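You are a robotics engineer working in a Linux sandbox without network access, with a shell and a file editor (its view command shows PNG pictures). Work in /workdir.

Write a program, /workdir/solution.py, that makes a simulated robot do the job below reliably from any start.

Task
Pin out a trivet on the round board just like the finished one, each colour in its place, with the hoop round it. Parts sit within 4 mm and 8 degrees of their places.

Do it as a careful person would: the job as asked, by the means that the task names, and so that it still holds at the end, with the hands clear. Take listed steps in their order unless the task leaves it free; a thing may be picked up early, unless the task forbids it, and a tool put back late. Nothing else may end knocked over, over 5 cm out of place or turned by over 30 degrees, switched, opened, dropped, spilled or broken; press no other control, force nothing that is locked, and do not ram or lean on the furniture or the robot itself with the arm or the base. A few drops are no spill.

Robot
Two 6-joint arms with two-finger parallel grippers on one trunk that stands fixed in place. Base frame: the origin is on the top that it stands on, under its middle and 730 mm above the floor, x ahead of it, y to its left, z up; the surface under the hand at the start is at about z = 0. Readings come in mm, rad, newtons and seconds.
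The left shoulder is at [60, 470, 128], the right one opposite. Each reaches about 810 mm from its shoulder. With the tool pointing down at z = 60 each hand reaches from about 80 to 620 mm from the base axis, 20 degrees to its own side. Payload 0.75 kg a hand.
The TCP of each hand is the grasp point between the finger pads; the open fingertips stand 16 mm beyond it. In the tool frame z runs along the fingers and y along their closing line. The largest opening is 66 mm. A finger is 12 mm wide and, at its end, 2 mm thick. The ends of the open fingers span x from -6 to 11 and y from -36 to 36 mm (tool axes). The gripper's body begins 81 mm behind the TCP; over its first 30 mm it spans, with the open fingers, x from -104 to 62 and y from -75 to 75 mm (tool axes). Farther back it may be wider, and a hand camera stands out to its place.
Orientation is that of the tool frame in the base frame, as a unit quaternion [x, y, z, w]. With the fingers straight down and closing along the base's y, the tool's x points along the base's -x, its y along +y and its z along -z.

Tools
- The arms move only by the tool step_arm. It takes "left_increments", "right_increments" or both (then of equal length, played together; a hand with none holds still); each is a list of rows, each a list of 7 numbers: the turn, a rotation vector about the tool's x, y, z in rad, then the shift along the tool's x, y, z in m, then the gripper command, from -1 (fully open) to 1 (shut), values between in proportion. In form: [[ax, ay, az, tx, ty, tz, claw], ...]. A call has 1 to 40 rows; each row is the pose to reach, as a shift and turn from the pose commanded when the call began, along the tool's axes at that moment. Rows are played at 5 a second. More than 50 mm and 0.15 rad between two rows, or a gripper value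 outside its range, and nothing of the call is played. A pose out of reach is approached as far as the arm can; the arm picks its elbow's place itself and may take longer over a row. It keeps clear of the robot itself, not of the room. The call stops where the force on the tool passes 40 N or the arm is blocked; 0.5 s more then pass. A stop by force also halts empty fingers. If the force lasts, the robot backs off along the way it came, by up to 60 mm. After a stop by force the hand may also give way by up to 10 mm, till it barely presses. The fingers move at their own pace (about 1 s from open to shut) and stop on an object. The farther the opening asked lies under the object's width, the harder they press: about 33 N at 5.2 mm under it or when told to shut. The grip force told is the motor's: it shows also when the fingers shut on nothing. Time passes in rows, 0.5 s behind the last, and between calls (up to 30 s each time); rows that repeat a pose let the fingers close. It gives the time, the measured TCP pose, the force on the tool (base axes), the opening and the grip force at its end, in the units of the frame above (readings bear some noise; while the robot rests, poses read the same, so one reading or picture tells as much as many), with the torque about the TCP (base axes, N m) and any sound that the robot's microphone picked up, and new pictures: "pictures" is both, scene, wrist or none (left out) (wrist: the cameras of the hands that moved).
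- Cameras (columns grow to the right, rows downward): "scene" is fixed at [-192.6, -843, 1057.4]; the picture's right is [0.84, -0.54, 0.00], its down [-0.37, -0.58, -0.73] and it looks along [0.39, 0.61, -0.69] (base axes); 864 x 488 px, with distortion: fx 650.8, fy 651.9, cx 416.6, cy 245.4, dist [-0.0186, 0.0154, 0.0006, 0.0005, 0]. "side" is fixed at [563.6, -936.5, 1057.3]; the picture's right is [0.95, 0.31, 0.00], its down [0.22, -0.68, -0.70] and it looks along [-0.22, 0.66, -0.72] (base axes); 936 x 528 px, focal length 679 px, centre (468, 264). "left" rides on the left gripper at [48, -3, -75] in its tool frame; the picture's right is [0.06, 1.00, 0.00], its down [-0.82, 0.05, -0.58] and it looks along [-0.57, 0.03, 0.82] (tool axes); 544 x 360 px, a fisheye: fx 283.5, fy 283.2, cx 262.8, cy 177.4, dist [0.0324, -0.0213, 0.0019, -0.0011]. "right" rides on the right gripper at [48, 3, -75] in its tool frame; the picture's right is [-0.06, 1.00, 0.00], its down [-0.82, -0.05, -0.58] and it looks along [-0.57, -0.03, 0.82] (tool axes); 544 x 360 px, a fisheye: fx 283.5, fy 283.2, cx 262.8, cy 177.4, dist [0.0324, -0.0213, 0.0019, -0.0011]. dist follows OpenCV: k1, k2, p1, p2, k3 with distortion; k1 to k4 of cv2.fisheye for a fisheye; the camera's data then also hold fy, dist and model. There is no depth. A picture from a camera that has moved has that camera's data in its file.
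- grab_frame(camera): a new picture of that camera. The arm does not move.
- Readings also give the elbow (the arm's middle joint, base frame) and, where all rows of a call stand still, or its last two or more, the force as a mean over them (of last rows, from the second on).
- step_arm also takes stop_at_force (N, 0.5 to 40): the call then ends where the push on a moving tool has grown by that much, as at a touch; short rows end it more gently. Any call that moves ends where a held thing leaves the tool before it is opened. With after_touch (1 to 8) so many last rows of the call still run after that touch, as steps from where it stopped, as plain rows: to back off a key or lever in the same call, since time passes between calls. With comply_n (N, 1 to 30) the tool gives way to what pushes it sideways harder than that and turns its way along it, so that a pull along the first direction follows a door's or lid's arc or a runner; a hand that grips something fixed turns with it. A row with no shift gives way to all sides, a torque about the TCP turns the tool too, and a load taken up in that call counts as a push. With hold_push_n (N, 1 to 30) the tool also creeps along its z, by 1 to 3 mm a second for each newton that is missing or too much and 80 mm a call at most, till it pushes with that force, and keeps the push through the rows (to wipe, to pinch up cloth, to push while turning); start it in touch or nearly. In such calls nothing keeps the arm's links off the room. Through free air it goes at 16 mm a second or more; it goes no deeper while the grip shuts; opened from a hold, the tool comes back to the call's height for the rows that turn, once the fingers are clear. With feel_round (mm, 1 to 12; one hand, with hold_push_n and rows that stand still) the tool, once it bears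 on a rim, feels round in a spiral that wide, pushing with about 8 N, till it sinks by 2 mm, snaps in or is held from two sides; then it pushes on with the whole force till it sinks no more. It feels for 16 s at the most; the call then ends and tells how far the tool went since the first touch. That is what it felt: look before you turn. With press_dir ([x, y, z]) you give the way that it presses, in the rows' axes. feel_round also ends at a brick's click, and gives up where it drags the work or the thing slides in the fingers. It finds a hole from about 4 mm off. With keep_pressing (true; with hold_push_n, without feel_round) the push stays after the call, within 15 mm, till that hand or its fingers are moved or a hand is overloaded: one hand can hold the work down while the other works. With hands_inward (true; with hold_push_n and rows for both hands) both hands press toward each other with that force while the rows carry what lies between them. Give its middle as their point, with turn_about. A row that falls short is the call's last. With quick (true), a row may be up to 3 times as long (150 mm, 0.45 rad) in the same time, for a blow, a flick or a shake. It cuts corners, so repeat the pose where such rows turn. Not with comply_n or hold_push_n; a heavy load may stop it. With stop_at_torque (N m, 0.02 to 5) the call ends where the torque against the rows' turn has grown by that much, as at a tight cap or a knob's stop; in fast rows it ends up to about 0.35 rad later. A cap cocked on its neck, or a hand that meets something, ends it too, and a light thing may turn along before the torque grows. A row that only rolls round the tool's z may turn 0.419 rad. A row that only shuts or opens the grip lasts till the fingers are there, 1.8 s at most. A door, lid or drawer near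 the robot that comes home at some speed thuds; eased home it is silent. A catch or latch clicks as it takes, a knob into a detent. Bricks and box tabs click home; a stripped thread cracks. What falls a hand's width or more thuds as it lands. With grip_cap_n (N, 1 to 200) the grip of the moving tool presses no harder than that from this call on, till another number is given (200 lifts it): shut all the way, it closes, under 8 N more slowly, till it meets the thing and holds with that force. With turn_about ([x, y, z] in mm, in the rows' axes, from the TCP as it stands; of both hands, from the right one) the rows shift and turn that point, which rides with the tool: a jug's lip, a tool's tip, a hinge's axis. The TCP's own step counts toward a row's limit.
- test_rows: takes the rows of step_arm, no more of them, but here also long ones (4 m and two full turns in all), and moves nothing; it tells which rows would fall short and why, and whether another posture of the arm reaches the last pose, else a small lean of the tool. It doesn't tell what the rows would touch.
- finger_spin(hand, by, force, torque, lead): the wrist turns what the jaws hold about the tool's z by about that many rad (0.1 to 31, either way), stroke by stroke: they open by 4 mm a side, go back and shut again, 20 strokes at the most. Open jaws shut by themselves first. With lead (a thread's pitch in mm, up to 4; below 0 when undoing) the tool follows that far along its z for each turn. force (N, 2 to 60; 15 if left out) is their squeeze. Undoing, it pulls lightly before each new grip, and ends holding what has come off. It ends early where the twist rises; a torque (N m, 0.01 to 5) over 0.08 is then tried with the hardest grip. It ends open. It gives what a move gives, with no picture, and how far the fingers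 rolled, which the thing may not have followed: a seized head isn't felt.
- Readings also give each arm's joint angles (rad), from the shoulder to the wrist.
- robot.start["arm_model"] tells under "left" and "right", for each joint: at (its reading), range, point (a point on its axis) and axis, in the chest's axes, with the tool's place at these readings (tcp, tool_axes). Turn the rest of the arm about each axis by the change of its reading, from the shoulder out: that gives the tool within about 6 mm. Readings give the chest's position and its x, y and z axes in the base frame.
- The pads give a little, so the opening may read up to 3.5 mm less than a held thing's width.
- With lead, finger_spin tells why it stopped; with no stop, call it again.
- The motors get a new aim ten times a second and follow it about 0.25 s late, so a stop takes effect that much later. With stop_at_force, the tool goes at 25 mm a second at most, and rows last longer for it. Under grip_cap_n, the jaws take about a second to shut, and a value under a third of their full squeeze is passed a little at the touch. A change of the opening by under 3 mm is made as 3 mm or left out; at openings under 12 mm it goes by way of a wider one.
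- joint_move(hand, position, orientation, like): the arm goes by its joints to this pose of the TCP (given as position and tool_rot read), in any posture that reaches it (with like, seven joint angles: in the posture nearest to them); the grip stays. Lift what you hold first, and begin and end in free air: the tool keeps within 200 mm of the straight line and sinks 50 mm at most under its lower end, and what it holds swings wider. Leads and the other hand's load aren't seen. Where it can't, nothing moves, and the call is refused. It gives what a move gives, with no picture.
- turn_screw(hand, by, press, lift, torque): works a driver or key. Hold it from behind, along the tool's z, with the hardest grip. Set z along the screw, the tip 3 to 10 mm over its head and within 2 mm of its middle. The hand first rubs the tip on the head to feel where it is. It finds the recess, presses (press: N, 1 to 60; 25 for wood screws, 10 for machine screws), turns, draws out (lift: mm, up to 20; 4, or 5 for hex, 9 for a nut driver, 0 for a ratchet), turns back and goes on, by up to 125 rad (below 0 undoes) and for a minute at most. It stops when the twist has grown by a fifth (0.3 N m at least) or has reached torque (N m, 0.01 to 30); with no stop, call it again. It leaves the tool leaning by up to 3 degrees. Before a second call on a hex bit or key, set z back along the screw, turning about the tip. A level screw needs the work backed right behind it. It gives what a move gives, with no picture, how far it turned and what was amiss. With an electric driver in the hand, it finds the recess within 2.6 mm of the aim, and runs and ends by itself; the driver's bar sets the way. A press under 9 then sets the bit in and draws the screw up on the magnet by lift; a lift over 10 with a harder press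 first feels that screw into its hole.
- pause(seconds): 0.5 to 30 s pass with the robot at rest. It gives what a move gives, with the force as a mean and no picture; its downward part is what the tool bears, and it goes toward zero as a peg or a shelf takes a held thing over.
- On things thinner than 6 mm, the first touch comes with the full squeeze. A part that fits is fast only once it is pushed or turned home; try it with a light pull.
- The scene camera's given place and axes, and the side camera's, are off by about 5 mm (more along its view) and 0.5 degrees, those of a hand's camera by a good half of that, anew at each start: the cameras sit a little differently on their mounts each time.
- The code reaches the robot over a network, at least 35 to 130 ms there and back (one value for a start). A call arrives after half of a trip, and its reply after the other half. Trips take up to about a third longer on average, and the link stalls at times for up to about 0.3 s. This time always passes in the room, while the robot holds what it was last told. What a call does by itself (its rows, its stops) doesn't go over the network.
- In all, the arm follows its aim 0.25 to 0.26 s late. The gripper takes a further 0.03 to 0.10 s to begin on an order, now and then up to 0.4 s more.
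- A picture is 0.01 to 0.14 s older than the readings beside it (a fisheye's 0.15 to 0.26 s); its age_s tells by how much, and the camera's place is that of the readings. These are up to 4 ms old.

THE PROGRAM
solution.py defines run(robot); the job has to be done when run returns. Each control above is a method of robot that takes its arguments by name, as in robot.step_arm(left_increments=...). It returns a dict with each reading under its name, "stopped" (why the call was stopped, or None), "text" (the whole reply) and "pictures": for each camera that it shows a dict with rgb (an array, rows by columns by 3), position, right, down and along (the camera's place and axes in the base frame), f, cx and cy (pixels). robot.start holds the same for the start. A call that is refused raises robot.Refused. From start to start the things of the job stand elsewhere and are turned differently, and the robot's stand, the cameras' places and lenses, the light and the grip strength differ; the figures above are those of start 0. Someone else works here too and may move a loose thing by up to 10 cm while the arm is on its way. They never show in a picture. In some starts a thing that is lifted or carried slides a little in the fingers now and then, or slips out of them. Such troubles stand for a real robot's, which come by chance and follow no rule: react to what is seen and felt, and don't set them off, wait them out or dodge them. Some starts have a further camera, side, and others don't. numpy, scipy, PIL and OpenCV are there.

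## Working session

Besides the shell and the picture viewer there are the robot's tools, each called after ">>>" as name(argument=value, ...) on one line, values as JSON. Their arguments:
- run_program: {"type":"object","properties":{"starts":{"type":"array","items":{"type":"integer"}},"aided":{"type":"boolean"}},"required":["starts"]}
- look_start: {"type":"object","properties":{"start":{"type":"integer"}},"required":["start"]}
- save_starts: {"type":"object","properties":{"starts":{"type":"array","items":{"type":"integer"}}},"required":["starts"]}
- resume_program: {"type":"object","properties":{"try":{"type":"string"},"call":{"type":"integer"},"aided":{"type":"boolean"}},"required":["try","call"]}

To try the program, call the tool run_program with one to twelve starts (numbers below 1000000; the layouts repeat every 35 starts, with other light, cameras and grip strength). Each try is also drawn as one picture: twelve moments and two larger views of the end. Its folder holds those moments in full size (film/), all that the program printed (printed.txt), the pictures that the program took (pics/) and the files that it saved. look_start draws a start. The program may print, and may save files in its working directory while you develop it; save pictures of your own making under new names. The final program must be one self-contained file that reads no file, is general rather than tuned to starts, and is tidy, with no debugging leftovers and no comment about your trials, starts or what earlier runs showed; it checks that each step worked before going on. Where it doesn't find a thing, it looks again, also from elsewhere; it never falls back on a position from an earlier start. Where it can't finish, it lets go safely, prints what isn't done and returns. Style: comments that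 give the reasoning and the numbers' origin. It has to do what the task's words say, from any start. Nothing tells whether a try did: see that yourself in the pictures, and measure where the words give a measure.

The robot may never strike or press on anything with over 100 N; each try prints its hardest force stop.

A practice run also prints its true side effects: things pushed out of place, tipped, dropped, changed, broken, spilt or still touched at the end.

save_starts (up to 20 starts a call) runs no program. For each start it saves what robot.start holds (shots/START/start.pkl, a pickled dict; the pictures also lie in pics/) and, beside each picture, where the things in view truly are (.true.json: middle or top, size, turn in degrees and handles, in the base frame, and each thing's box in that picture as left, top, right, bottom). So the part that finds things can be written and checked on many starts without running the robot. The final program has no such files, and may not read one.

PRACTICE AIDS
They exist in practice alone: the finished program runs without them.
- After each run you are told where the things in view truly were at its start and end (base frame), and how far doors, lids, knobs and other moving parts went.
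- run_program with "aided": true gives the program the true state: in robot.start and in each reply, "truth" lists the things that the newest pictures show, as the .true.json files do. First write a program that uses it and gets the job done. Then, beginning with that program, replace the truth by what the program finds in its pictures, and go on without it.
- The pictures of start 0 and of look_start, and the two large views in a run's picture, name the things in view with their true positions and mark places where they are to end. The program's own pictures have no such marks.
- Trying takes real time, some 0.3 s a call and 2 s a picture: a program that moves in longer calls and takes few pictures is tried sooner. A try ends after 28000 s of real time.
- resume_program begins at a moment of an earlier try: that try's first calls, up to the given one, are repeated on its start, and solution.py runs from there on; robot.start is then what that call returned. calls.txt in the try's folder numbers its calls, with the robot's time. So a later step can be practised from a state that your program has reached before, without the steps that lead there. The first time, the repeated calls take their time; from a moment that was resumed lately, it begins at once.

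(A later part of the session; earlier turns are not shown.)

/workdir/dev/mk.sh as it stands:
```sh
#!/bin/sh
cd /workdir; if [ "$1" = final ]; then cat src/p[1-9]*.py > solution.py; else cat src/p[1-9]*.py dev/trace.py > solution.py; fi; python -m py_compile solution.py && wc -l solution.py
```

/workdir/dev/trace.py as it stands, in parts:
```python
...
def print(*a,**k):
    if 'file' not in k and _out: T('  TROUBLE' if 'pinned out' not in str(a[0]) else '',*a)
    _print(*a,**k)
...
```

>>> run_program(starts=[1066,1067,1069,1072,1074,1076,1077,1078,1079,1081,1083,1084], aided=true)

```text
start 1066: the program ran to its end; ended at 851 s after 330 calls; force stops 0; side effects: none; picture: runs/022_start1066/film.png
truly, at the start (base frame, mm): striped rosette middle [398.0, 344.0, 25.0], turned 90.0 degrees; cream rosette middle [223.0, 343.0, 25.0], turned 89.0 degrees; red rosette middle [222.0, 256.0, 25.0], turned 90.0 degrees; black rosette middle [310.0, 388.0, 25.0], turned 90.0 degrees; cream rosette middle [398.0, 256.0, 25.0], turned 75.0 degrees; red rosette middle [310.0, 300.0, 25.0], turned 90.0 degrees; black rosette middle [310.0, 212.0, 25.0], turned 90.0 degrees; green bead middle [385.0, 102.0, 8.0], turned -113.0 degrees; cream bead middle [148.0, -124.0, 8.0], turned -60.0 degrees; green bead middle [103.0, -313.0, 8.0], turned 173.0 degrees; cream bead middle [324.0, -112.0, 8.0], turned -127.0 degrees; green bead middle [260.0, -125.0, 8.0], turned 129.0 degrees; cream bead middle [55.0, -132.0, 8.0], turned 71.0 degrees; striped border hoop middle [419.0, -355.0, 8.0], turned -151.0 degrees; finished trivet middle [503.0, -80.0, 114.0], turned -95.0 degrees
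truly, at the end (base frame, mm): striped rosette middle [281.0, 40.0, 21.0], turned 53.0 degrees; cream rosette middle [280.0, -18.0, 21.0], turned 75.0 degrees; red rosette middle [230.0, 68.0, 21.0], turned 74.0 degrees; black rosette middle [230.0, 11.0, 21.0], turned 37.0 degrees; cream rosette middle [279.0, 97.0, 21.0], turned 59.0 degrees; red rosette middle [330.0, 11.0, 21.0], turned 54.0 degrees; black rosette middle [330.0, 68.0, 21.0], turned 78.0 degrees; green bead middle [317.0, 105.0, 26.0], turned 179.0 degrees; cream bead middle [242.0, 105.0, 26.0], turned -58.0 degrees; green bead middle [318.0, -25.0, 26.0], turned -145.0 degrees; cream bead middle [355.0, 41.0, 26.0], turned -105.0 degrees; green bead middle [205.0, 40.0, 26.0], turned 141.0 degrees; cream bead middle [243.0, -25.0, 26.0], turned 72.0 degrees; striped border hoop middle [279.0, 38.0, 26.0], turned -102.0 degrees; narrow openwork band middle [340.0, -720.0, 15.0], turned -90.0 degrees; black lantern band middle [165.0, -715.0, 15.0], turned -90.0 degrees
The trivet is pinned out, with the hoop round it.

start 1067: the program ran to its end; ended at 895 s after 350 calls; force stops 0; side effects: none; picture: runs/022_start1067/film.png
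truly, at the start (base frame, mm): striped rosette middle [448.0, 344.0, 25.0], turned 90.0 degrees; cream rosette middle [272.0, 344.0, 25.0], turned 90.0 degrees; red rosette middle [272.0, 256.0, 25.0], turned 90.0 degrees; black rosette middle [360.0, 388.0, 25.0], turned 90.0 degrees; cream rosette middle [448.0, 256.0, 25.0], turned 90.0 degrees; red rosette middle [360.0, 300.0, 25.0], turned 90.0 degrees; black rosette middle [360.0, 212.0, 25.0], turned 90.0 degrees; green bead middle [265.0, -409.0, 8.0], turned -139.0 degrees; cream bead middle [171.0, -279.0, 8.0], turned 83.0 degrees; green bead middle [171.0, 31.0, 8.0], turned 100.0 degrees; cream bead middle [377.0, -76.0, 8.0], turned -82.0 degrees; green bead middle [250.0, -85.0, 10.0], turned -131.0 degrees; cream bead middle [206.0, -12.0, 8.0], turned 83.0 degrees; striped border hoop middle [454.0, -324.0, 8.0], turned -111.0 degrees; narrow openwork band middle [390.0, -720.0, 15.0], turned -90.0 degrees; black lantern band middle [215.0, -715.0, 15.0], turned -90.0 degrees
truly, at the end (base frame, mm): striped rosette middle [331.0, 40.0, 21.0], turned 55.0 degrees; cream rosette middle [330.0, -17.0, 21.0], turned 72.0 degrees; red rosette middle [280.0, 69.0, 21.0], turned 65.0 degrees; black rosette middle [281.0, 12.0, 21.0], turned 48.0 degrees; cream rosette middle [330.0, 97.0, 21.0], turned 70.0 degrees; red rosette middle [380.0, 11.0, 21.0], turned 40.0 degrees; black rosette middle [380.0, 69.0, 21.0], turned 74.0 degrees; green bead middle [367.0, -25.0, 26.0], turned -106.0 degrees; cream bead middle [292.0, -26.0, 26.0], turned 79.0 degrees; green bead middle [368.0, 105.0, 26.0], turned 126.0 degrees; cream bead middle [406.0, 40.0, 26.0], turned -145.0 degrees; green bead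 middle [255.0, 40.0, 26.0], turned -26.0 degrees; cream bead middle [292.0, 106.0, 26.0], turned 69.0 degrees; striped border hoop middle [330.0, 41.0, 26.0], turned -109.0 degrees; black lantern band middle [215.0, -715.0, 15.0], turned -90.0 degrees; narrow openwork band middle [390.0, -720.0, 15.0], turned -90.0 degrees
The trivet is pinned out, with the hoop round it.

start 1069: the program ran to its end; ended at 901 s after 351 calls; force stops 0; side effects: none; picture: runs/022_start1069/film.png
truly, at the start (base frame, mm): striped rosette middle [398.0, 344.0, 25.0], turned 90.0 degrees; cream rosette middle [222.0, 344.0, 25.0], turned 90.0 degrees; red rosette middle [222.0, 256.0, 25.0], turned 90.0 degrees; black rosette middle [310.0, 388.0, 25.0], turned 90.0 degrees; cream rosette middle [398.0, 256.0, 25.0], turned 90.0 degrees; red rosette middle [310.0, 300.0, 25.0], turned 90.0 degrees; black rosette middle [310.0, 212.0, 25.0], turned 90.0 degrees; green bead middle [105.0, -206.0, 8.0], turned -88.0 degrees; cream bead middle [132.0, -75.0, 8.0], turned 148.0 degrees; green bead middle [75.0, -40.0, 8.0], turned -164.0 degrees; cream bead middle [278.0, -314.0, 8.0], turned 74.0 degrees; green bead middle [197.0, -424.0, 8.0], turned 177.0 degrees; cream bead middle [346.0, -381.0, 8.0], turned 133.0 degrees; striped border hoop middle [331.0, -184.0, 8.0], turned -97.0 degrees; finished trivet middle [572.0, 45.0, 114.0], turned -74.0 degrees
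truly, at the end (base frame, mm): striped rosette middle [280.0, 40.0, 21.0], turned 52.0 degrees; cream rosette middle [280.0, -18.0, 21.0], turned 112.0 degrees; red rosette middle [230.0, 68.0, 21.0], turned 83.0 degrees; black rosette middle [230.0, 12.0, 21.0], turned 35.0 degrees; cream rosette middle [280.0, 97.0, 21.0], turned 66.0 degrees; red rosette middle [329.0, 11.0, 21.0], turned 55.0 degrees; black rosette middle [330.0, 68.0, 21.0], turned 85.0 degrees; green bead middle [205.0, 40.0, 26.0], turned -50.0 degrees; cream bead middle [356.0, 40.0, 26.0], turned 155.0 degrees; green bead middle [318.0, 105.0, 26.0], turned 122.0 degrees; cream bead middle [242.0, 105.0, 26.0], turned 117.0 degrees; green bead middle [318.0, -26.0, 26.0], turned -108.0 degrees; cream bead middle [243.0, -26.0, 26.0], turned -118.0 degrees; striped border hoop middle [280.0, 39.0, 26.0], turned -34.0 degrees; black lantern band middle [165.0, -715.0, 15.0], turned -90.0 degrees; narrow openwork band middle [340.0, -720.0, 15.0], turned -90.0 degrees
The trivet is pinned out, with the hoop round it.

start 1072: the program ran to its end; ended at 887 s after 353 calls; force stops 0; side effects: none; picture: runs/022_start1072/film.png
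truly, at the start (base frame, mm): striped rosette middle [398.0, 344.0, 25.0], turned 90.0 degrees; cream rosette middle [222.0, 344.0, 25.0], turned 90.0 degrees; red rosette middle [222.0, 256.0, 25.0], turned 90.0 degrees; black rosette middle [310.0, 388.0, 25.0], turned 90.0 degrees; cream rosette middle [398.0, 256.0, 25.0], turned 90.0 degrees; red rosette middle [310.0, 300.0, 25.0], turned 90.0 degrees; black rosette middle [310.0, 212.0, 25.0], turned 90.0 degrees; green bead middle [295.0, -94.0, 8.0], turned 128.0 degrees; cream bead middle [358.0, -67.0, 8.0], turned -113.0 degrees; green bead middle [104.0, -279.0, 8.0], turned -3.0 degrees; cream bead middle [483.0, -149.0, 8.0], turned -176.0 degrees; green bead middle [57.0, -141.0, 8.0], turned 159.0 degrees; cream bead middle [100.0, -59.0, 8.0], turned -52.0 degrees; striped border hoop middle [409.0, -305.0, 8.0], turned -162.0 degrees; finished trivet middle [517.0, 28.0, 114.0], turned -76.0 degrees
truly, at the end (base frame, mm): striped rosette middle [281.0, 40.0, 21.0], turned 50.0 degrees; cream rosette middle [280.0, -17.0, 21.0], turned 87.0 degrees; red rosette middle [231.0, 69.0, 21.0], turned 82.0 degrees; black rosette middle [230.0, 12.0, 21.0], turned 43.0 degrees; cream rosette middle [280.0, 97.0, 21.0], turned 77.0 degrees; red rosette middle [329.0, 11.0, 21.0], turned 60.0 degrees; black rosette middle [330.0, 69.0, 21.0], turned 78.0 degrees; green bead middle [318.0, 105.0, 26.0], turned 141.0 degrees; cream bead middle [356.0, 40.0, 26.0], turned -145.0 degrees; green bead middle [318.0, -25.0, 26.0], turned -28.0 degrees; cream bead middle [242.0, -25.0, 26.0], turned 147.0 degrees; green bead middle [205.0, 39.0, 26.0], turned 154.0 degrees; cream bead middle [242.0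, 105.0, 26.0], turned -118.0 degrees; striped border hoop middle [280.0, 40.0, 26.0], turned -96.0 degrees; narrow openwork band middle [340.0, -720.0, 15.0], turned -90.0 degrees; black lantern band middle [165.0, -715.0, 15.0], turned -90.0 degrees
The trivet is pinned out, with the hoop round it.

start 1074: the program ran to its end; ended at 889 s after 351 calls; force stops 0; side effects: none; picture: runs/022_start1074/film.png
truly, at the start (base frame, mm): striped rosette middle [398.0, 344.0, 25.0], turned 90.0 degrees; cream rosette middle [222.0, 344.0, 25.0], turned 90.0 degrees; red rosette middle [222.0, 256.0, 25.0], turned 90.0 degrees; black rosette middle [310.0, 388.0, 25.0], turned 90.0 degrees; cream rosette middle [398.0, 256.0, 25.0], turned 90.0 degrees; red rosette middle [311.0, 300.0, 25.0], turned 91.0 degrees; black rosette middle [310.0, 212.0, 25.0], turned 90.0 degrees; green bead middle [62.0, -162.0, 8.0], turned 1.0 degrees; cream bead middle [291.0, -131.0, 8.0], turned -37.0 degrees; green bead middle [350.0, -61.0, 8.0], turned 74.0 degrees; cream bead middle [173.0, -212.0, 8.0], turned 179.0 degrees; green bead middle [251.0, -347.0, 8.0], turned -16.0 degrees; cream bead middle [137.0, -155.0, 8.0], turned -144.0 degrees; striped border hoop middle [398.0, -284.0, 8.0], turned 0.0 degrees; finished trivet middle [558.0, -22.0, 114.0], turned -91.0 degrees
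truly, at the end (base frame, mm): striped rosette middle [280.0, 40.0, 21.0], turned 46.0 degrees; cream rosette middle [280.0, -17.0, 21.0], turned 84.0 degrees; red rosette middle [230.0, 68.0, 21.0], turned 79.0 degrees; black rosette middle [231.0, 11.0, 21.0], turned 40.0 degrees; cream rosette middle [280.0, 97.0, 21.0], turned 74.0 degrees; red rosette middle [330.0, 12.0, 21.0], turned 51.0 degrees; black rosette middle [330.0, 68.0, 21.0], turned 81.0 degrees; green bead middle [205.0, 40.0, 26.0], turned 7.0 degrees; cream bead middle [356.0, 40.0, 26.0], turned -34.0 degrees; green bead middle [318.0, 106.0, 26.0], turned 68.0 degrees; cream bead middle [242.0, -25.0, 26.0], turned 63.0 degrees; green bead middle [317.0, -25.0, 26.0], turned 12.0 degrees; cream bead middle [242.0, 105.0, 26.0], turned -115.0 degrees; striped border hoop middle [280.0, 38.0, 26.0], turned 71.0 degrees; black lantern band middle [165.0, -715.0, 15.0], turned -90.0 degrees; narrow openwork band middle [340.0, -720.0, 15.0], turned -90.0 degrees
Trying again for the cream bead: the cream bead is no longer where it was.
The trivet is pinned out, with the hoop round it.

start 1076: the program ran to its end; ended at 923 s after 343 calls; force stops 0; side effects: none; picture: runs/022_start1076/film.png
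truly, at the start (base frame, mm): striped rosette middle [398.0, 344.0, 25.0], turned 90.0 degrees; cream rosette middle [222.0, 344.0, 25.0], turned 90.0 degrees; red rosette middle [222.0, 256.0, 25.0], turned 90.0 degrees; black rosette middle [310.0, 388.0, 25.0], turned 90.0 degrees; cream rosette middle [398.0, 256.0, 25.0], turned 90.0 degrees; red rosette middle [310.0, 300.0, 25.0], turned 90.0 degrees; black rosette middle [310.0, 212.0, 25.0], turned 90.0 degrees; green bead middle [370.0, -101.0, 8.0], turned -138.0 degrees; cream bead middle [175.0, -49.0, 8.0], turned 69.0 degrees; green bead middle [149.0, 74.0, 8.0], turned 90.0 degrees; cream bead middle [429.0, -5.0, 8.0], turned -93.0 degrees; green bead middle [92.0, -18.0, 8.0], turned 110.0 degrees; cream bead middle [179.0, -409.0, 8.0], turned -156.0 degrees; striped border hoop middle [464.0, -247.0, 8.0], turned -168.0 degrees; finished trivet middle [569.0, 88.0, 114.0], turned -89.0 degrees
truly, at the end (base frame, mm): striped rosette middle [280.0, 40.0, 21.0], turned 44.0 degrees; cream rosette middle [280.0, -17.0, 21.0], turned 76.0 degrees; red rosette middle [230.0, 69.0, 21.0], turned 78.0 degrees; black rosette middle [230.0, 12.0, 21.0], turned 43.0 degrees; cream rosette middle [280.0, 97.0, 21.0], turned 68.0 degrees; red rosette middle [330.0, 11.0, 21.0], turned 58.0 degrees; black rosette middle [330.0, 69.0, 21.0], turned 79.0 degrees; green bead middle [318.0, -25.0, 26.0], turned -74.0 degrees; cream bead middle [242.0, 106.0, 26.0], turned 77.0 degrees; green bead middle [317.0, 106.0, 26.0], turned 92.0 degrees; cream bead middle [355.0, 41.0, 26.0], turned -122.0 degrees; green bead middle [204.0, 40.0, 26.0], turned 87.0 degrees; cream bead middle [242.0, -25.0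, 26.0], turned -43.0 degrees; striped border hoop middle [281.0, 40.0, 26.0], turned -94.0 degrees; black lantern band middle [165.0, -715.0, 15.0], turned -90.0 degrees; narrow openwork band middle [340.0, -720.0, 15.0], turned -90.0 degrees
The trivet is pinned out, with the hoop round it.

start 1077: the program ran to its end; ended at 878 s after 347 calls; force stops 0; side effects: none; picture: runs/022_start1077/film.png
truly, at the start (base frame, mm): striped rosette middle [398.0, 344.0, 25.0], turned 90.0 degrees; cream rosette middle [222.0, 344.0, 25.0], turned 90.0 degrees; red rosette middle [222.0, 256.0, 25.0], turned 90.0 degrees; black rosette middle [310.0, 388.0, 25.0], turned 90.0 degrees; cream rosette middle [398.0, 256.0, 25.0], turned 90.0 degrees; red rosette middle [310.0, 300.0, 25.0], turned 90.0 degrees; black rosette middle [311.0, 212.0, 25.0], turned 92.0 degrees; green bead middle [313.0, -195.0, 8.0], turned -125.0 degrees; cream bead middle [149.0, -59.0, 8.0], turned -99.0 degrees; green bead middle [427.0, 75.0, 8.0], turned -116.0 degrees; cream bead middle [301.0, -254.0, 8.0], turned 141.0 degrees; green bead middle [4.0, -137.0, 8.0], turned 136.0 degrees; cream bead middle [283.0, -117.0, 8.0], turned 13.0 degrees; striped border hoop middle [478.0, -276.0, 8.0], turned -56.0 degrees; narrow openwork band middle [340.0, -720.0, 15.0], turned -90.0 degrees; black lantern band middle [165.0, -715.0, 15.0], turned -90.0 degrees
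truly, at the end (base frame, mm): striped rosette middle [280.0, 40.0, 21.0], turned 49.0 degrees; cream rosette middle [280.0, -17.0, 21.0], turned 77.0 degrees; red rosette middle [231.0, 69.0, 21.0], turned 80.0 degrees; black rosette middle [230.0, 12.0, 21.0], turned 35.0 degrees; cream rosette middle [280.0, 97.0, 21.0], turned 65.0 degrees; red rosette middle [329.0, 12.0, 21.0], turned 44.0 degrees; black rosette middle [329.0, 68.0, 21.0], turned 78.0 degrees; green bead middle [205.0, 40.0, 26.0], turned -60.0 degrees; cream bead middle [242.0, 105.0, 26.0], turned -78.0 degrees; green bead middle [318.0, 105.0, 26.0], turned -112.0 degrees; cream bead middle [243.0, -26.0, 26.0], turned -165.0 degrees; green bead middle [317.0, -25.0, 26.0], turned 57.0 degrees; cream bead middle [355.0, 40.0, 26.0], turned 104.0 degrees; striped border hoop middle [280.0, 40.0, 26.0], turned 0.0 degrees; black lantern band middle [165.0, -715.0, 15.0], turned -90.0 degrees; narrow openwork band middle [340.0, -720.0, 15.0], turned -90.0 degrees
Trying again for the cream bead: the cream bead is no longer where it was.
The trivet is pinned out, with the hoop round it.

start 1078: the program ran to its end; ended at 854 s after 340 calls; force stops 0; side effects: none; picture: runs/022_start1078/film.png
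truly, at the start (base frame, mm): striped rosette middle [398.0, 344.0, 25.0], turned 90.0 degrees; cream rosette middle [222.0, 344.0, 25.0], turned 90.0 degrees; red rosette middle [222.0, 256.0, 25.0], turned 90.0 degrees; black rosette middle [310.0, 388.0, 25.0], turned 90.0 degrees; cream rosette middle [398.0, 256.0, 25.0], turned 90.0 degrees; red rosette middle [310.0, 300.0, 25.0], turned 90.0 degrees; black rosette middle [310.0, 212.0, 25.0], turned 90.0 degrees; green bead middle [152.0, 73.0, 8.0], turned 171.0 degrees; cream bead middle [131.0, -37.0, 8.0], turned -109.0 degrees; green bead middle [342.0, -106.0, 8.0], turned 58.0 degrees; cream bead middle [298.0, -162.0, 8.0], turned -90.0 degrees; green bead middle [276.0, -251.0, 8.0], turned 115.0 degrees; cream bead middle [278.0, -89.0, 8.0], turned 117.0 degrees; striped border hoop middle [546.0, -161.0, 8.0], turned -164.0 degrees; narrow openwork band middle [340.0, -720.0, 15.0], turned -90.0 degrees; finished trivet middle [562.0, 107.0, 114.0], turned -81.0 degrees
truly, at the end (base frame, mm): striped rosette middle [280.0, 40.0, 21.0], turned 47.0 degrees; cream rosette middle [280.0, -17.0, 21.0], turned 76.0 degrees; red rosette middle [231.0, 68.0, 21.0], turned 75.0 degrees; black rosette middle [230.0, 11.0, 21.0], turned 41.0 degrees; cream rosette middle [281.0, 97.0, 21.0], turned 88.0 degrees; red rosette middle [330.0, 11.0, 21.0], turned 55.0 degrees; black rosette middle [329.0, 69.0, 21.0], turned 80.0 degrees; green bead middle [317.0, 105.0, 26.0], turned 172.0 degrees; cream bead middle [242.0, 105.0, 26.0], turned -117.0 degrees; green bead middle [205.0, 40.0, 26.0], turned 80.0 degrees; cream bead middle [242.0, -26.0, 26.0], turned -63.0 degrees; green bead middle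 [318.0, -26.0, 26.0], turned 130.0 degrees; cream bead middle [356.0, 40.0, 26.0], turned 109.0 degrees; striped border hoop middle [280.0, 40.0, 26.0], turned -110.0 degrees; black lantern band middle [165.0, -715.0, 15.0], turned -90.0 degrees; narrow openwork band middle [340.0, -720.0, 15.0], turned -90.0 degrees
Trying again for the striped hoop: the striped hoop is no longer where it was.
The trivet is pinned out, with the hoop round it.

start 1079: the program ran to its end; ended at 931 s after 346 calls; force stops 0; side effects: none; picture: runs/022_start1079/film.png
truly, at the start (base frame, mm): striped rosette middle [398.0, 344.0, 25.0], turned 90.0 degrees; cream rosette middle [222.0, 344.0, 25.0], turned 90.0 degrees; red rosette middle [222.0, 256.0, 25.0], turned 90.0 degrees; black rosette middle [310.0, 388.0, 25.0], turned 90.0 degrees; cream rosette middle [398.0, 256.0, 25.0], turned 90.0 degrees; red rosette middle [310.0, 300.0, 25.0], turned 90.0 degrees; black rosette middle [310.0, 212.0, 25.0], turned 90.0 degrees; green bead middle [389.0, 84.0, 8.0], turned -123.0 degrees; cream bead middle [106.0, 114.0, 8.0], turned -21.0 degrees; green bead middle [101.0, -32.0, 8.0], turned 6.0 degrees; cream bead middle [170.0, 3.0, 8.0], turned 121.0 degrees; green bead middle [272.0, -309.0, 8.0], turned 160.0 degrees; cream bead middle [105.0, -73.0, 8.0], turned 76.0 degrees; striped border hoop middle [501.0, -219.0, 8.0], turned -7.0 degrees; narrow openwork band middle [340.0, -720.0, 15.0], turned -90.0 degrees; black lantern band middle [165.0, -715.0, 15.0], turned -90.0 degrees
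truly, at the end (base frame, mm): striped rosette middle [280.0, 40.0, 21.0], turned 51.0 degrees; cream rosette middle [280.0, -18.0, 21.0], turned 80.0 degrees; red rosette middle [231.0, 69.0, 21.0], turned 76.0 degrees; black rosette middle [231.0, 11.0, 21.0], turned 43.0 degrees; cream rosette middle [280.0, 97.0, 21.0], turned 75.0 degrees; red rosette middle [329.0, 12.0, 21.0], turned 44.0 degrees; black rosette middle [329.0, 68.0, 21.0], turned 79.0 degrees; green bead middle [317.0, 105.0, 26.0], turned 168.0 degrees; cream bead middle [242.0, 105.0, 26.0], turned -10.0 degrees; green bead middle [204.0, 40.0, 26.0], turned -8.0 degrees; cream bead middle [355.0, 41.0, 26.0], turned 158.0 degrees; green bead middle [317.0, -25.0, 26.0], turned -143.0 degrees; cream bead middle [242.0, -25.0, 26.0], turned 79.0 degrees; striped border hoop middle [280.0, 39.0, 26.0], turned 53.0 degrees; narrow openwork band middle [340.0, -720.0, 15.0], turned -90.0 degrees; black lantern band middle [165.0, -715.0, 15.0], turned -90.0 degrees
Trying again for the green bead: the green bead is no longer where it was.
The trivet is pinned out, with the hoop round it.

start 1081: the program ran to its end; ended at 918 s after 363 calls; force stops 0; side effects: none; picture: runs/022_start1081/film.png
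truly, at the start (base frame, mm): striped rosette middle [348.0, 344.0, 25.0], turned 90.0 degrees; cream rosette middle [172.0, 344.0, 25.0], turned 90.0 degrees; red rosette middle [172.0, 256.0, 25.0], turned 90.0 degrees; black rosette middle [260.0, 388.0, 25.0], turned 90.0 degrees; cream rosette middle [348.0, 256.0, 25.0], turned 90.0 degrees; red rosette middle [260.0, 300.0, 25.0], turned 90.0 degrees; black rosette middle [260.0, 212.0, 25.0], turned 90.0 degrees; green bead middle [75.0, 140.0, 8.0], turned -94.0 degrees; cream bead middle [-14.0, -275.0, 8.0], turned 40.0 degrees; green bead middle [283.0, -165.0, 8.0], turned 105.0 degrees; cream bead middle [303.0, -50.0, 8.0], turned 17.0 degrees; green bead middle [108.0, -68.0, 8.0], turned -79.0 degrees; cream bead middle [1.0, -207.0, 8.0], turned 108.0 degrees; striped border hoop middle [436.0, -264.0, 8.0], turned -9.0 degrees; narrow openwork band middle [290.0, -720.0, 15.0], turned -90.0 degrees; finished trivet middle [493.0, 62.0, 114.0], turned -85.0 degrees
truly, at the end (base frame, mm): striped rosette middle [230.0, 40.0, 21.0], turned 44.0 degrees; cream rosette middle [230.0, -17.0, 21.0], turned 85.0 degrees; red rosette middle [180.0, 68.0, 21.0], turned 85.0 degrees; black rosette middle [180.0, 11.0, 21.0], turned 40.0 degrees; cream rosette middle [230.0, 97.0, 21.0], turned 102.0 degrees; red rosette middle [279.0, 12.0, 21.0], turned 60.0 degrees; black rosette middle [280.0, 69.0, 21.0], turned 80.0 degrees; green bead middle [267.0, 106.0, 26.0], turned -78.0 degrees; cream bead middle [192.0, -25.0, 26.0], turned 1.0 degrees; green bead middle [268.0, -25.0, 26.0], turned 104.0 degrees; cream bead middle [305.0, 40.0, 26.0], turned -106.0 degrees; green bead middle [155.0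, 40.0, 26.0], turned -100.0 degrees; cream bead middle [193.0, 105.0, 26.0], turned 94.0 degrees; striped border hoop middle [231.0, 40.0, 26.0], turned 28.0 degrees; narrow openwork band middle [290.0, -720.0, 15.0], turned -90.0 degrees; black lantern band middle [115.0, -715.0, 15.0], turned -90.0 degrees
The trivet is pinned out, with the hoop round it.

start 1083: the program ran to its end; ended at 895 s after 357 calls; force stops 0; side effects: none; picture: runs/022_start1083/film.png
truly, at the start (base frame, mm): striped rosette middle [448.0, 344.0, 25.0], turned 90.0 degrees; cream rosette middle [272.0, 344.0, 25.0], turned 90.0 degrees; red rosette middle [272.0, 256.0, 25.0], turned 90.0 degrees; black rosette middle [360.0, 388.0, 25.0], turned 90.0 degrees; cream rosette middle [448.0, 256.0, 25.0], turned 90.0 degrees; red rosette middle [360.0, 300.0, 25.0], turned 90.0 degrees; black rosette middle [360.0, 212.0, 25.0], turned 90.0 degrees; green bead middle [200.0, -346.0, 8.0], turned -132.0 degrees; cream bead middle [361.0, -347.0, 8.0], turned -129.0 degrees; green bead middle [441.0, -60.0, 8.0], turned 9.0 degrees; cream bead middle [184.0, -105.0, 8.0], turned -133.0 degrees; green bead middle [259.0, -177.0, 18.0], turned 7.0 degrees; cream bead middle [97.0, -190.0, 8.0], turned -29.0 degrees; striped border hoop middle [539.0, -266.0, 8.0], turned -34.0 degrees; finished trivet middle [634.0, 31.0, 114.0], turned -83.0 degrees
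truly, at the end (base frame, mm): striped rosette middle [330.0, 40.0, 21.0], turned 45.0 degrees; cream rosette middle [330.0, -18.0, 21.0], turned 79.0 degrees; red rosette middle [281.0, 68.0, 21.0], turned 62.0 degrees; black rosette middle [280.0, 11.0, 21.0], turned 38.0 degrees; cream rosette middle [330.0, 97.0, 21.0], turned 64.0 degrees; red rosette middle [380.0, 11.0, 21.0], turned 36.0 degrees; black rosette middle [379.0, 69.0, 21.0], turned 76.0 degrees; green bead middle [367.0, -25.0, 26.0], turned -112.0 degrees; cream bead middle [292.0, -25.0, 26.0], turned -37.0 degrees; green bead middle [367.0, 105.0, 26.0], turned 0.0 degrees; cream bead middle [405.0, 40.0, 26.0], turned -109.0 degrees; green bead middle [254.0, 40.0, 26.0], turned -23.0 degrees; cream bead middle [292.0, 106.0, 26.0], turned -55.0 degrees; striped border hoop middle [330.0, 40.0, 26.0], turned 31.0 degrees; black lantern band middle [215.0, -715.0, 15.0], turned -90.0 degrees; narrow openwork band middle [390.0, -720.0, 15.0], turned -90.0 degrees
The trivet is pinned out, with the hoop round it.

start 1084: the program ran to its end; ended at 1055 s after 396 calls; force stops 0; side effects: none; picture: runs/022_start1084/film.png
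truly, at the start (base frame, mm): striped rosette middle [398.0, 344.0, 25.0], turned 90.0 degrees; cream rosette middle [222.0, 343.0, 25.0], turned 95.0 degrees; red rosette middle [222.0, 256.0, 25.0], turned 90.0 degrees; black rosette middle [310.0, 388.0, 25.0], turned 90.0 degrees; cream rosette middle [398.0, 256.0, 25.0], turned 90.0 degrees; red rosette middle [310.0, 300.0, 25.0], turned 90.0 degrees; black rosette middle [310.0, 212.0, 25.0], turned 90.0 degrees; green bead middle [228.0, -385.0, 8.0], turned 105.0 degrees; cream bead middle [339.0, -433.0, 8.0], turned 32.0 degrees; green bead middle [139.0, 5.0, 8.0], turned -105.0 degrees; cream bead middle [111.0, -283.0, 8.0], turned -58.0 degrees; green bead middle [165.0, -136.0, 8.0], turned 89.0 degrees; cream bead middle [158.0, -71.0, 8.0], turned 78.0 degrees; striped border hoop middle [395.0, -270.0, 8.0], turned 105.0 degrees; finished trivet middle [510.0, -8.0, 114.0], turned -80.0 degrees
truly, at the end (base frame, mm): striped rosette middle [280.0, 40.0, 21.0], turned 42.0 degrees; cream rosette middle [280.0, -17.0, 21.0], turned 97.0 degrees; red rosette middle [230.0, 68.0, 21.0], turned 70.0 degrees; black rosette middle [230.0, 11.0, 21.0], turned 42.0 degrees; cream rosette middle [280.0, 97.0, 21.0], turned 68.0 degrees; red rosette middle [330.0, 11.0, 21.0], turned 65.0 degrees; black rosette middle [329.0, 69.0, 21.0], turned 79.0 degrees; green bead middle [318.0, -25.0, 26.0], turned -162.0 degrees; cream bead middle [243.0, -25.0, 26.0], turned 133.0 degrees; green bead middle [318.0, 106.0, 26.0], turned 46.0 degrees; cream bead middle [242.0, 105.0, 26.0], turned -75.0 degrees; green bead middle [205.0, 40.0, 26.0], turned 61.0 degrees; cream bead middle [355.0, 40.0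, 26.0], turned 39.0 degrees; striped border hoop middle [281.0, 39.0, 26.0], turned -173.0 degrees; black lantern band middle [165.0, -715.0, 15.0], turned -90.0 degrees; narrow openwork band middle [340.0, -720.0, 15.0], turned -90.0 degrees
Trying again for the cream bead: the cream bead is no longer where it was.
The trivet is pinned out, with the hoop round it.
```

View /workdir/start0/pics/000_scene.png

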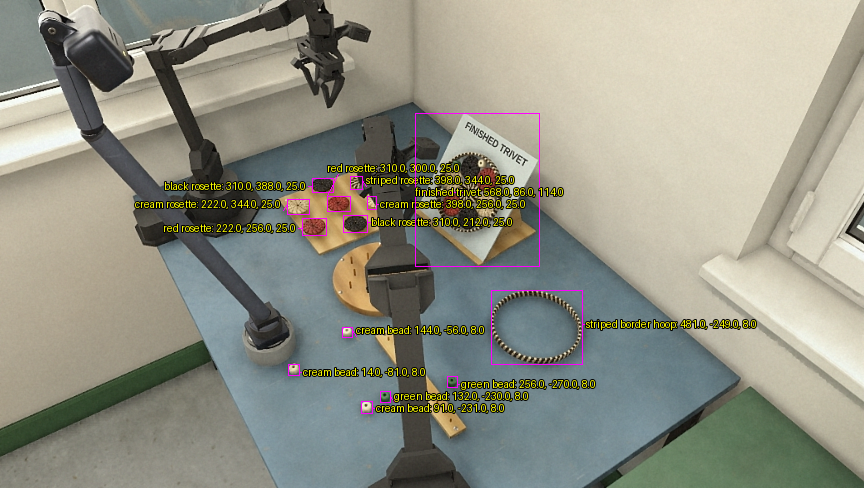

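```bash
cd /workdir; ls start0/pics shots/0/pics; python - <<'E'
import json,glob
t=json.load(open(glob.glob('/workdir/shots/0/pics/*scene*.true.json')[0]))
t=t if isinstance(t,list) else t.get('things',t)
for x in t[:1]+t[7:8]+t[-2:]: print(x)
E
```

```text
shots/0/pics:
000_left.json
000_left.png
000_left.true.json
000_right.json
000_right.png
000_right.true.json
000_scene.json
000_scene.png
000_scene.true.json
000_side.json
000_side.png
000_side.true.json

start0/pics:
000_left.json
000_left.png
000_right.json
000_right.png
000_scene.json
000_scene.png
000_side.json
000_side.png
{'name': 'striped rosette', 'centre': [398.0, 344.0, 25.0], 'size': [55.0, 55.0, 6.0], 'yaw': 90.0, 'tilt': 0, 'foot_top_z': [22.0, 28.0], 'box': [350, 176, 362, 189]}
{'name': 'green bead', 'centre': [132.0, -230.0, 8.0], 'size': [18.0, 19.0, 15.0], 'yaw': -6.0, 'tilt': 0, 'foot_top_z': [0.0, 15.0], 'box': [380, 391, 390, 402]}
{'name': 'striped border hoop', 'centre': [481.0, -249.0, 8.0], 'size': [184.0, 184.0, 15.0], 'yaw': -158.0, 'tilt': 0, 'foot_top_z': [0.0, 15.0], 'box': [491, 290, 582, 364]}
{'name': 'finished trivet', 'centre': [568.0, 86.0, 114.0], 'size': [240.0, 185.0, 228.0], 'yaw': -84.0, 'tilt': 0, 'foot_top_z': [0.0, 228.0], 'box': [415, 113, 539, 266]}
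```

```bash
cd /workdir; cp -r src bak/src_c10; dev/mk.sh final; grep -nE "truth|pickle|open\(|import|trace|TODO|debug" solution.py; grep -nE "#.*(start|trial|run |tried|earlier)" solution.py; grep -n "print(" solution.py; tail -22 solution.py
```

```text
2027 solution.py
13:import collections
14:import itertools
16:import cv2
17:import numpy as np
1578:# A part finds its pin from 2 mm off; after a miss it is tried that much ahead, behind and to the sides.
1743:        # A wide search can catch on other edges, so it has to do clearly better than one close to an earlier fit.
1371:            print(f"Looking from elsewhere: {trouble}.")
1935:                print(f"While setting the {arm.load} down: {trouble}.")
1948:                print(f"While lowering the {arm.load}: {trouble}.")
1960:                    print(f"No {seat} was found.")
1980:                print(f"Trying again for the {seat}: {trouble}.")
2013:        print(f"Stopping: {trouble}.")
2020:            print(f"While clearing away, {trouble}.")
2023:        print("Not done: no part has been placed.")
2025:        print("Not done: " + ", ".join(missing) + ".")
2027:        print("The trivet is pinned out, with the hoop round it.")

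def run(robot):
    """Does the job, moves the empty hands clear however it went, and prints what is left undone."""
    job = Job(robot)
    try:
        job.work()
    except SETBACKS as trouble:
        print(f"Stopping: {trouble}.")
    for arm in job.arms:
        try:
            if arm.load:
                job.let_go(arm)
            job.park(arm)
        except Trouble as trouble:
            print(f"While clearing away, {trouble}.")
    missing = [str(seat) for seat in job.seats if seat not in job.seated]
    if not job.seats:
        print("Not done: no part has been placed.")
    elif missing:
        print("Not done: " + ", ".join(missing) + ".")
    else:
        print("The trivet is pinned out, with the hoop round it.")
```

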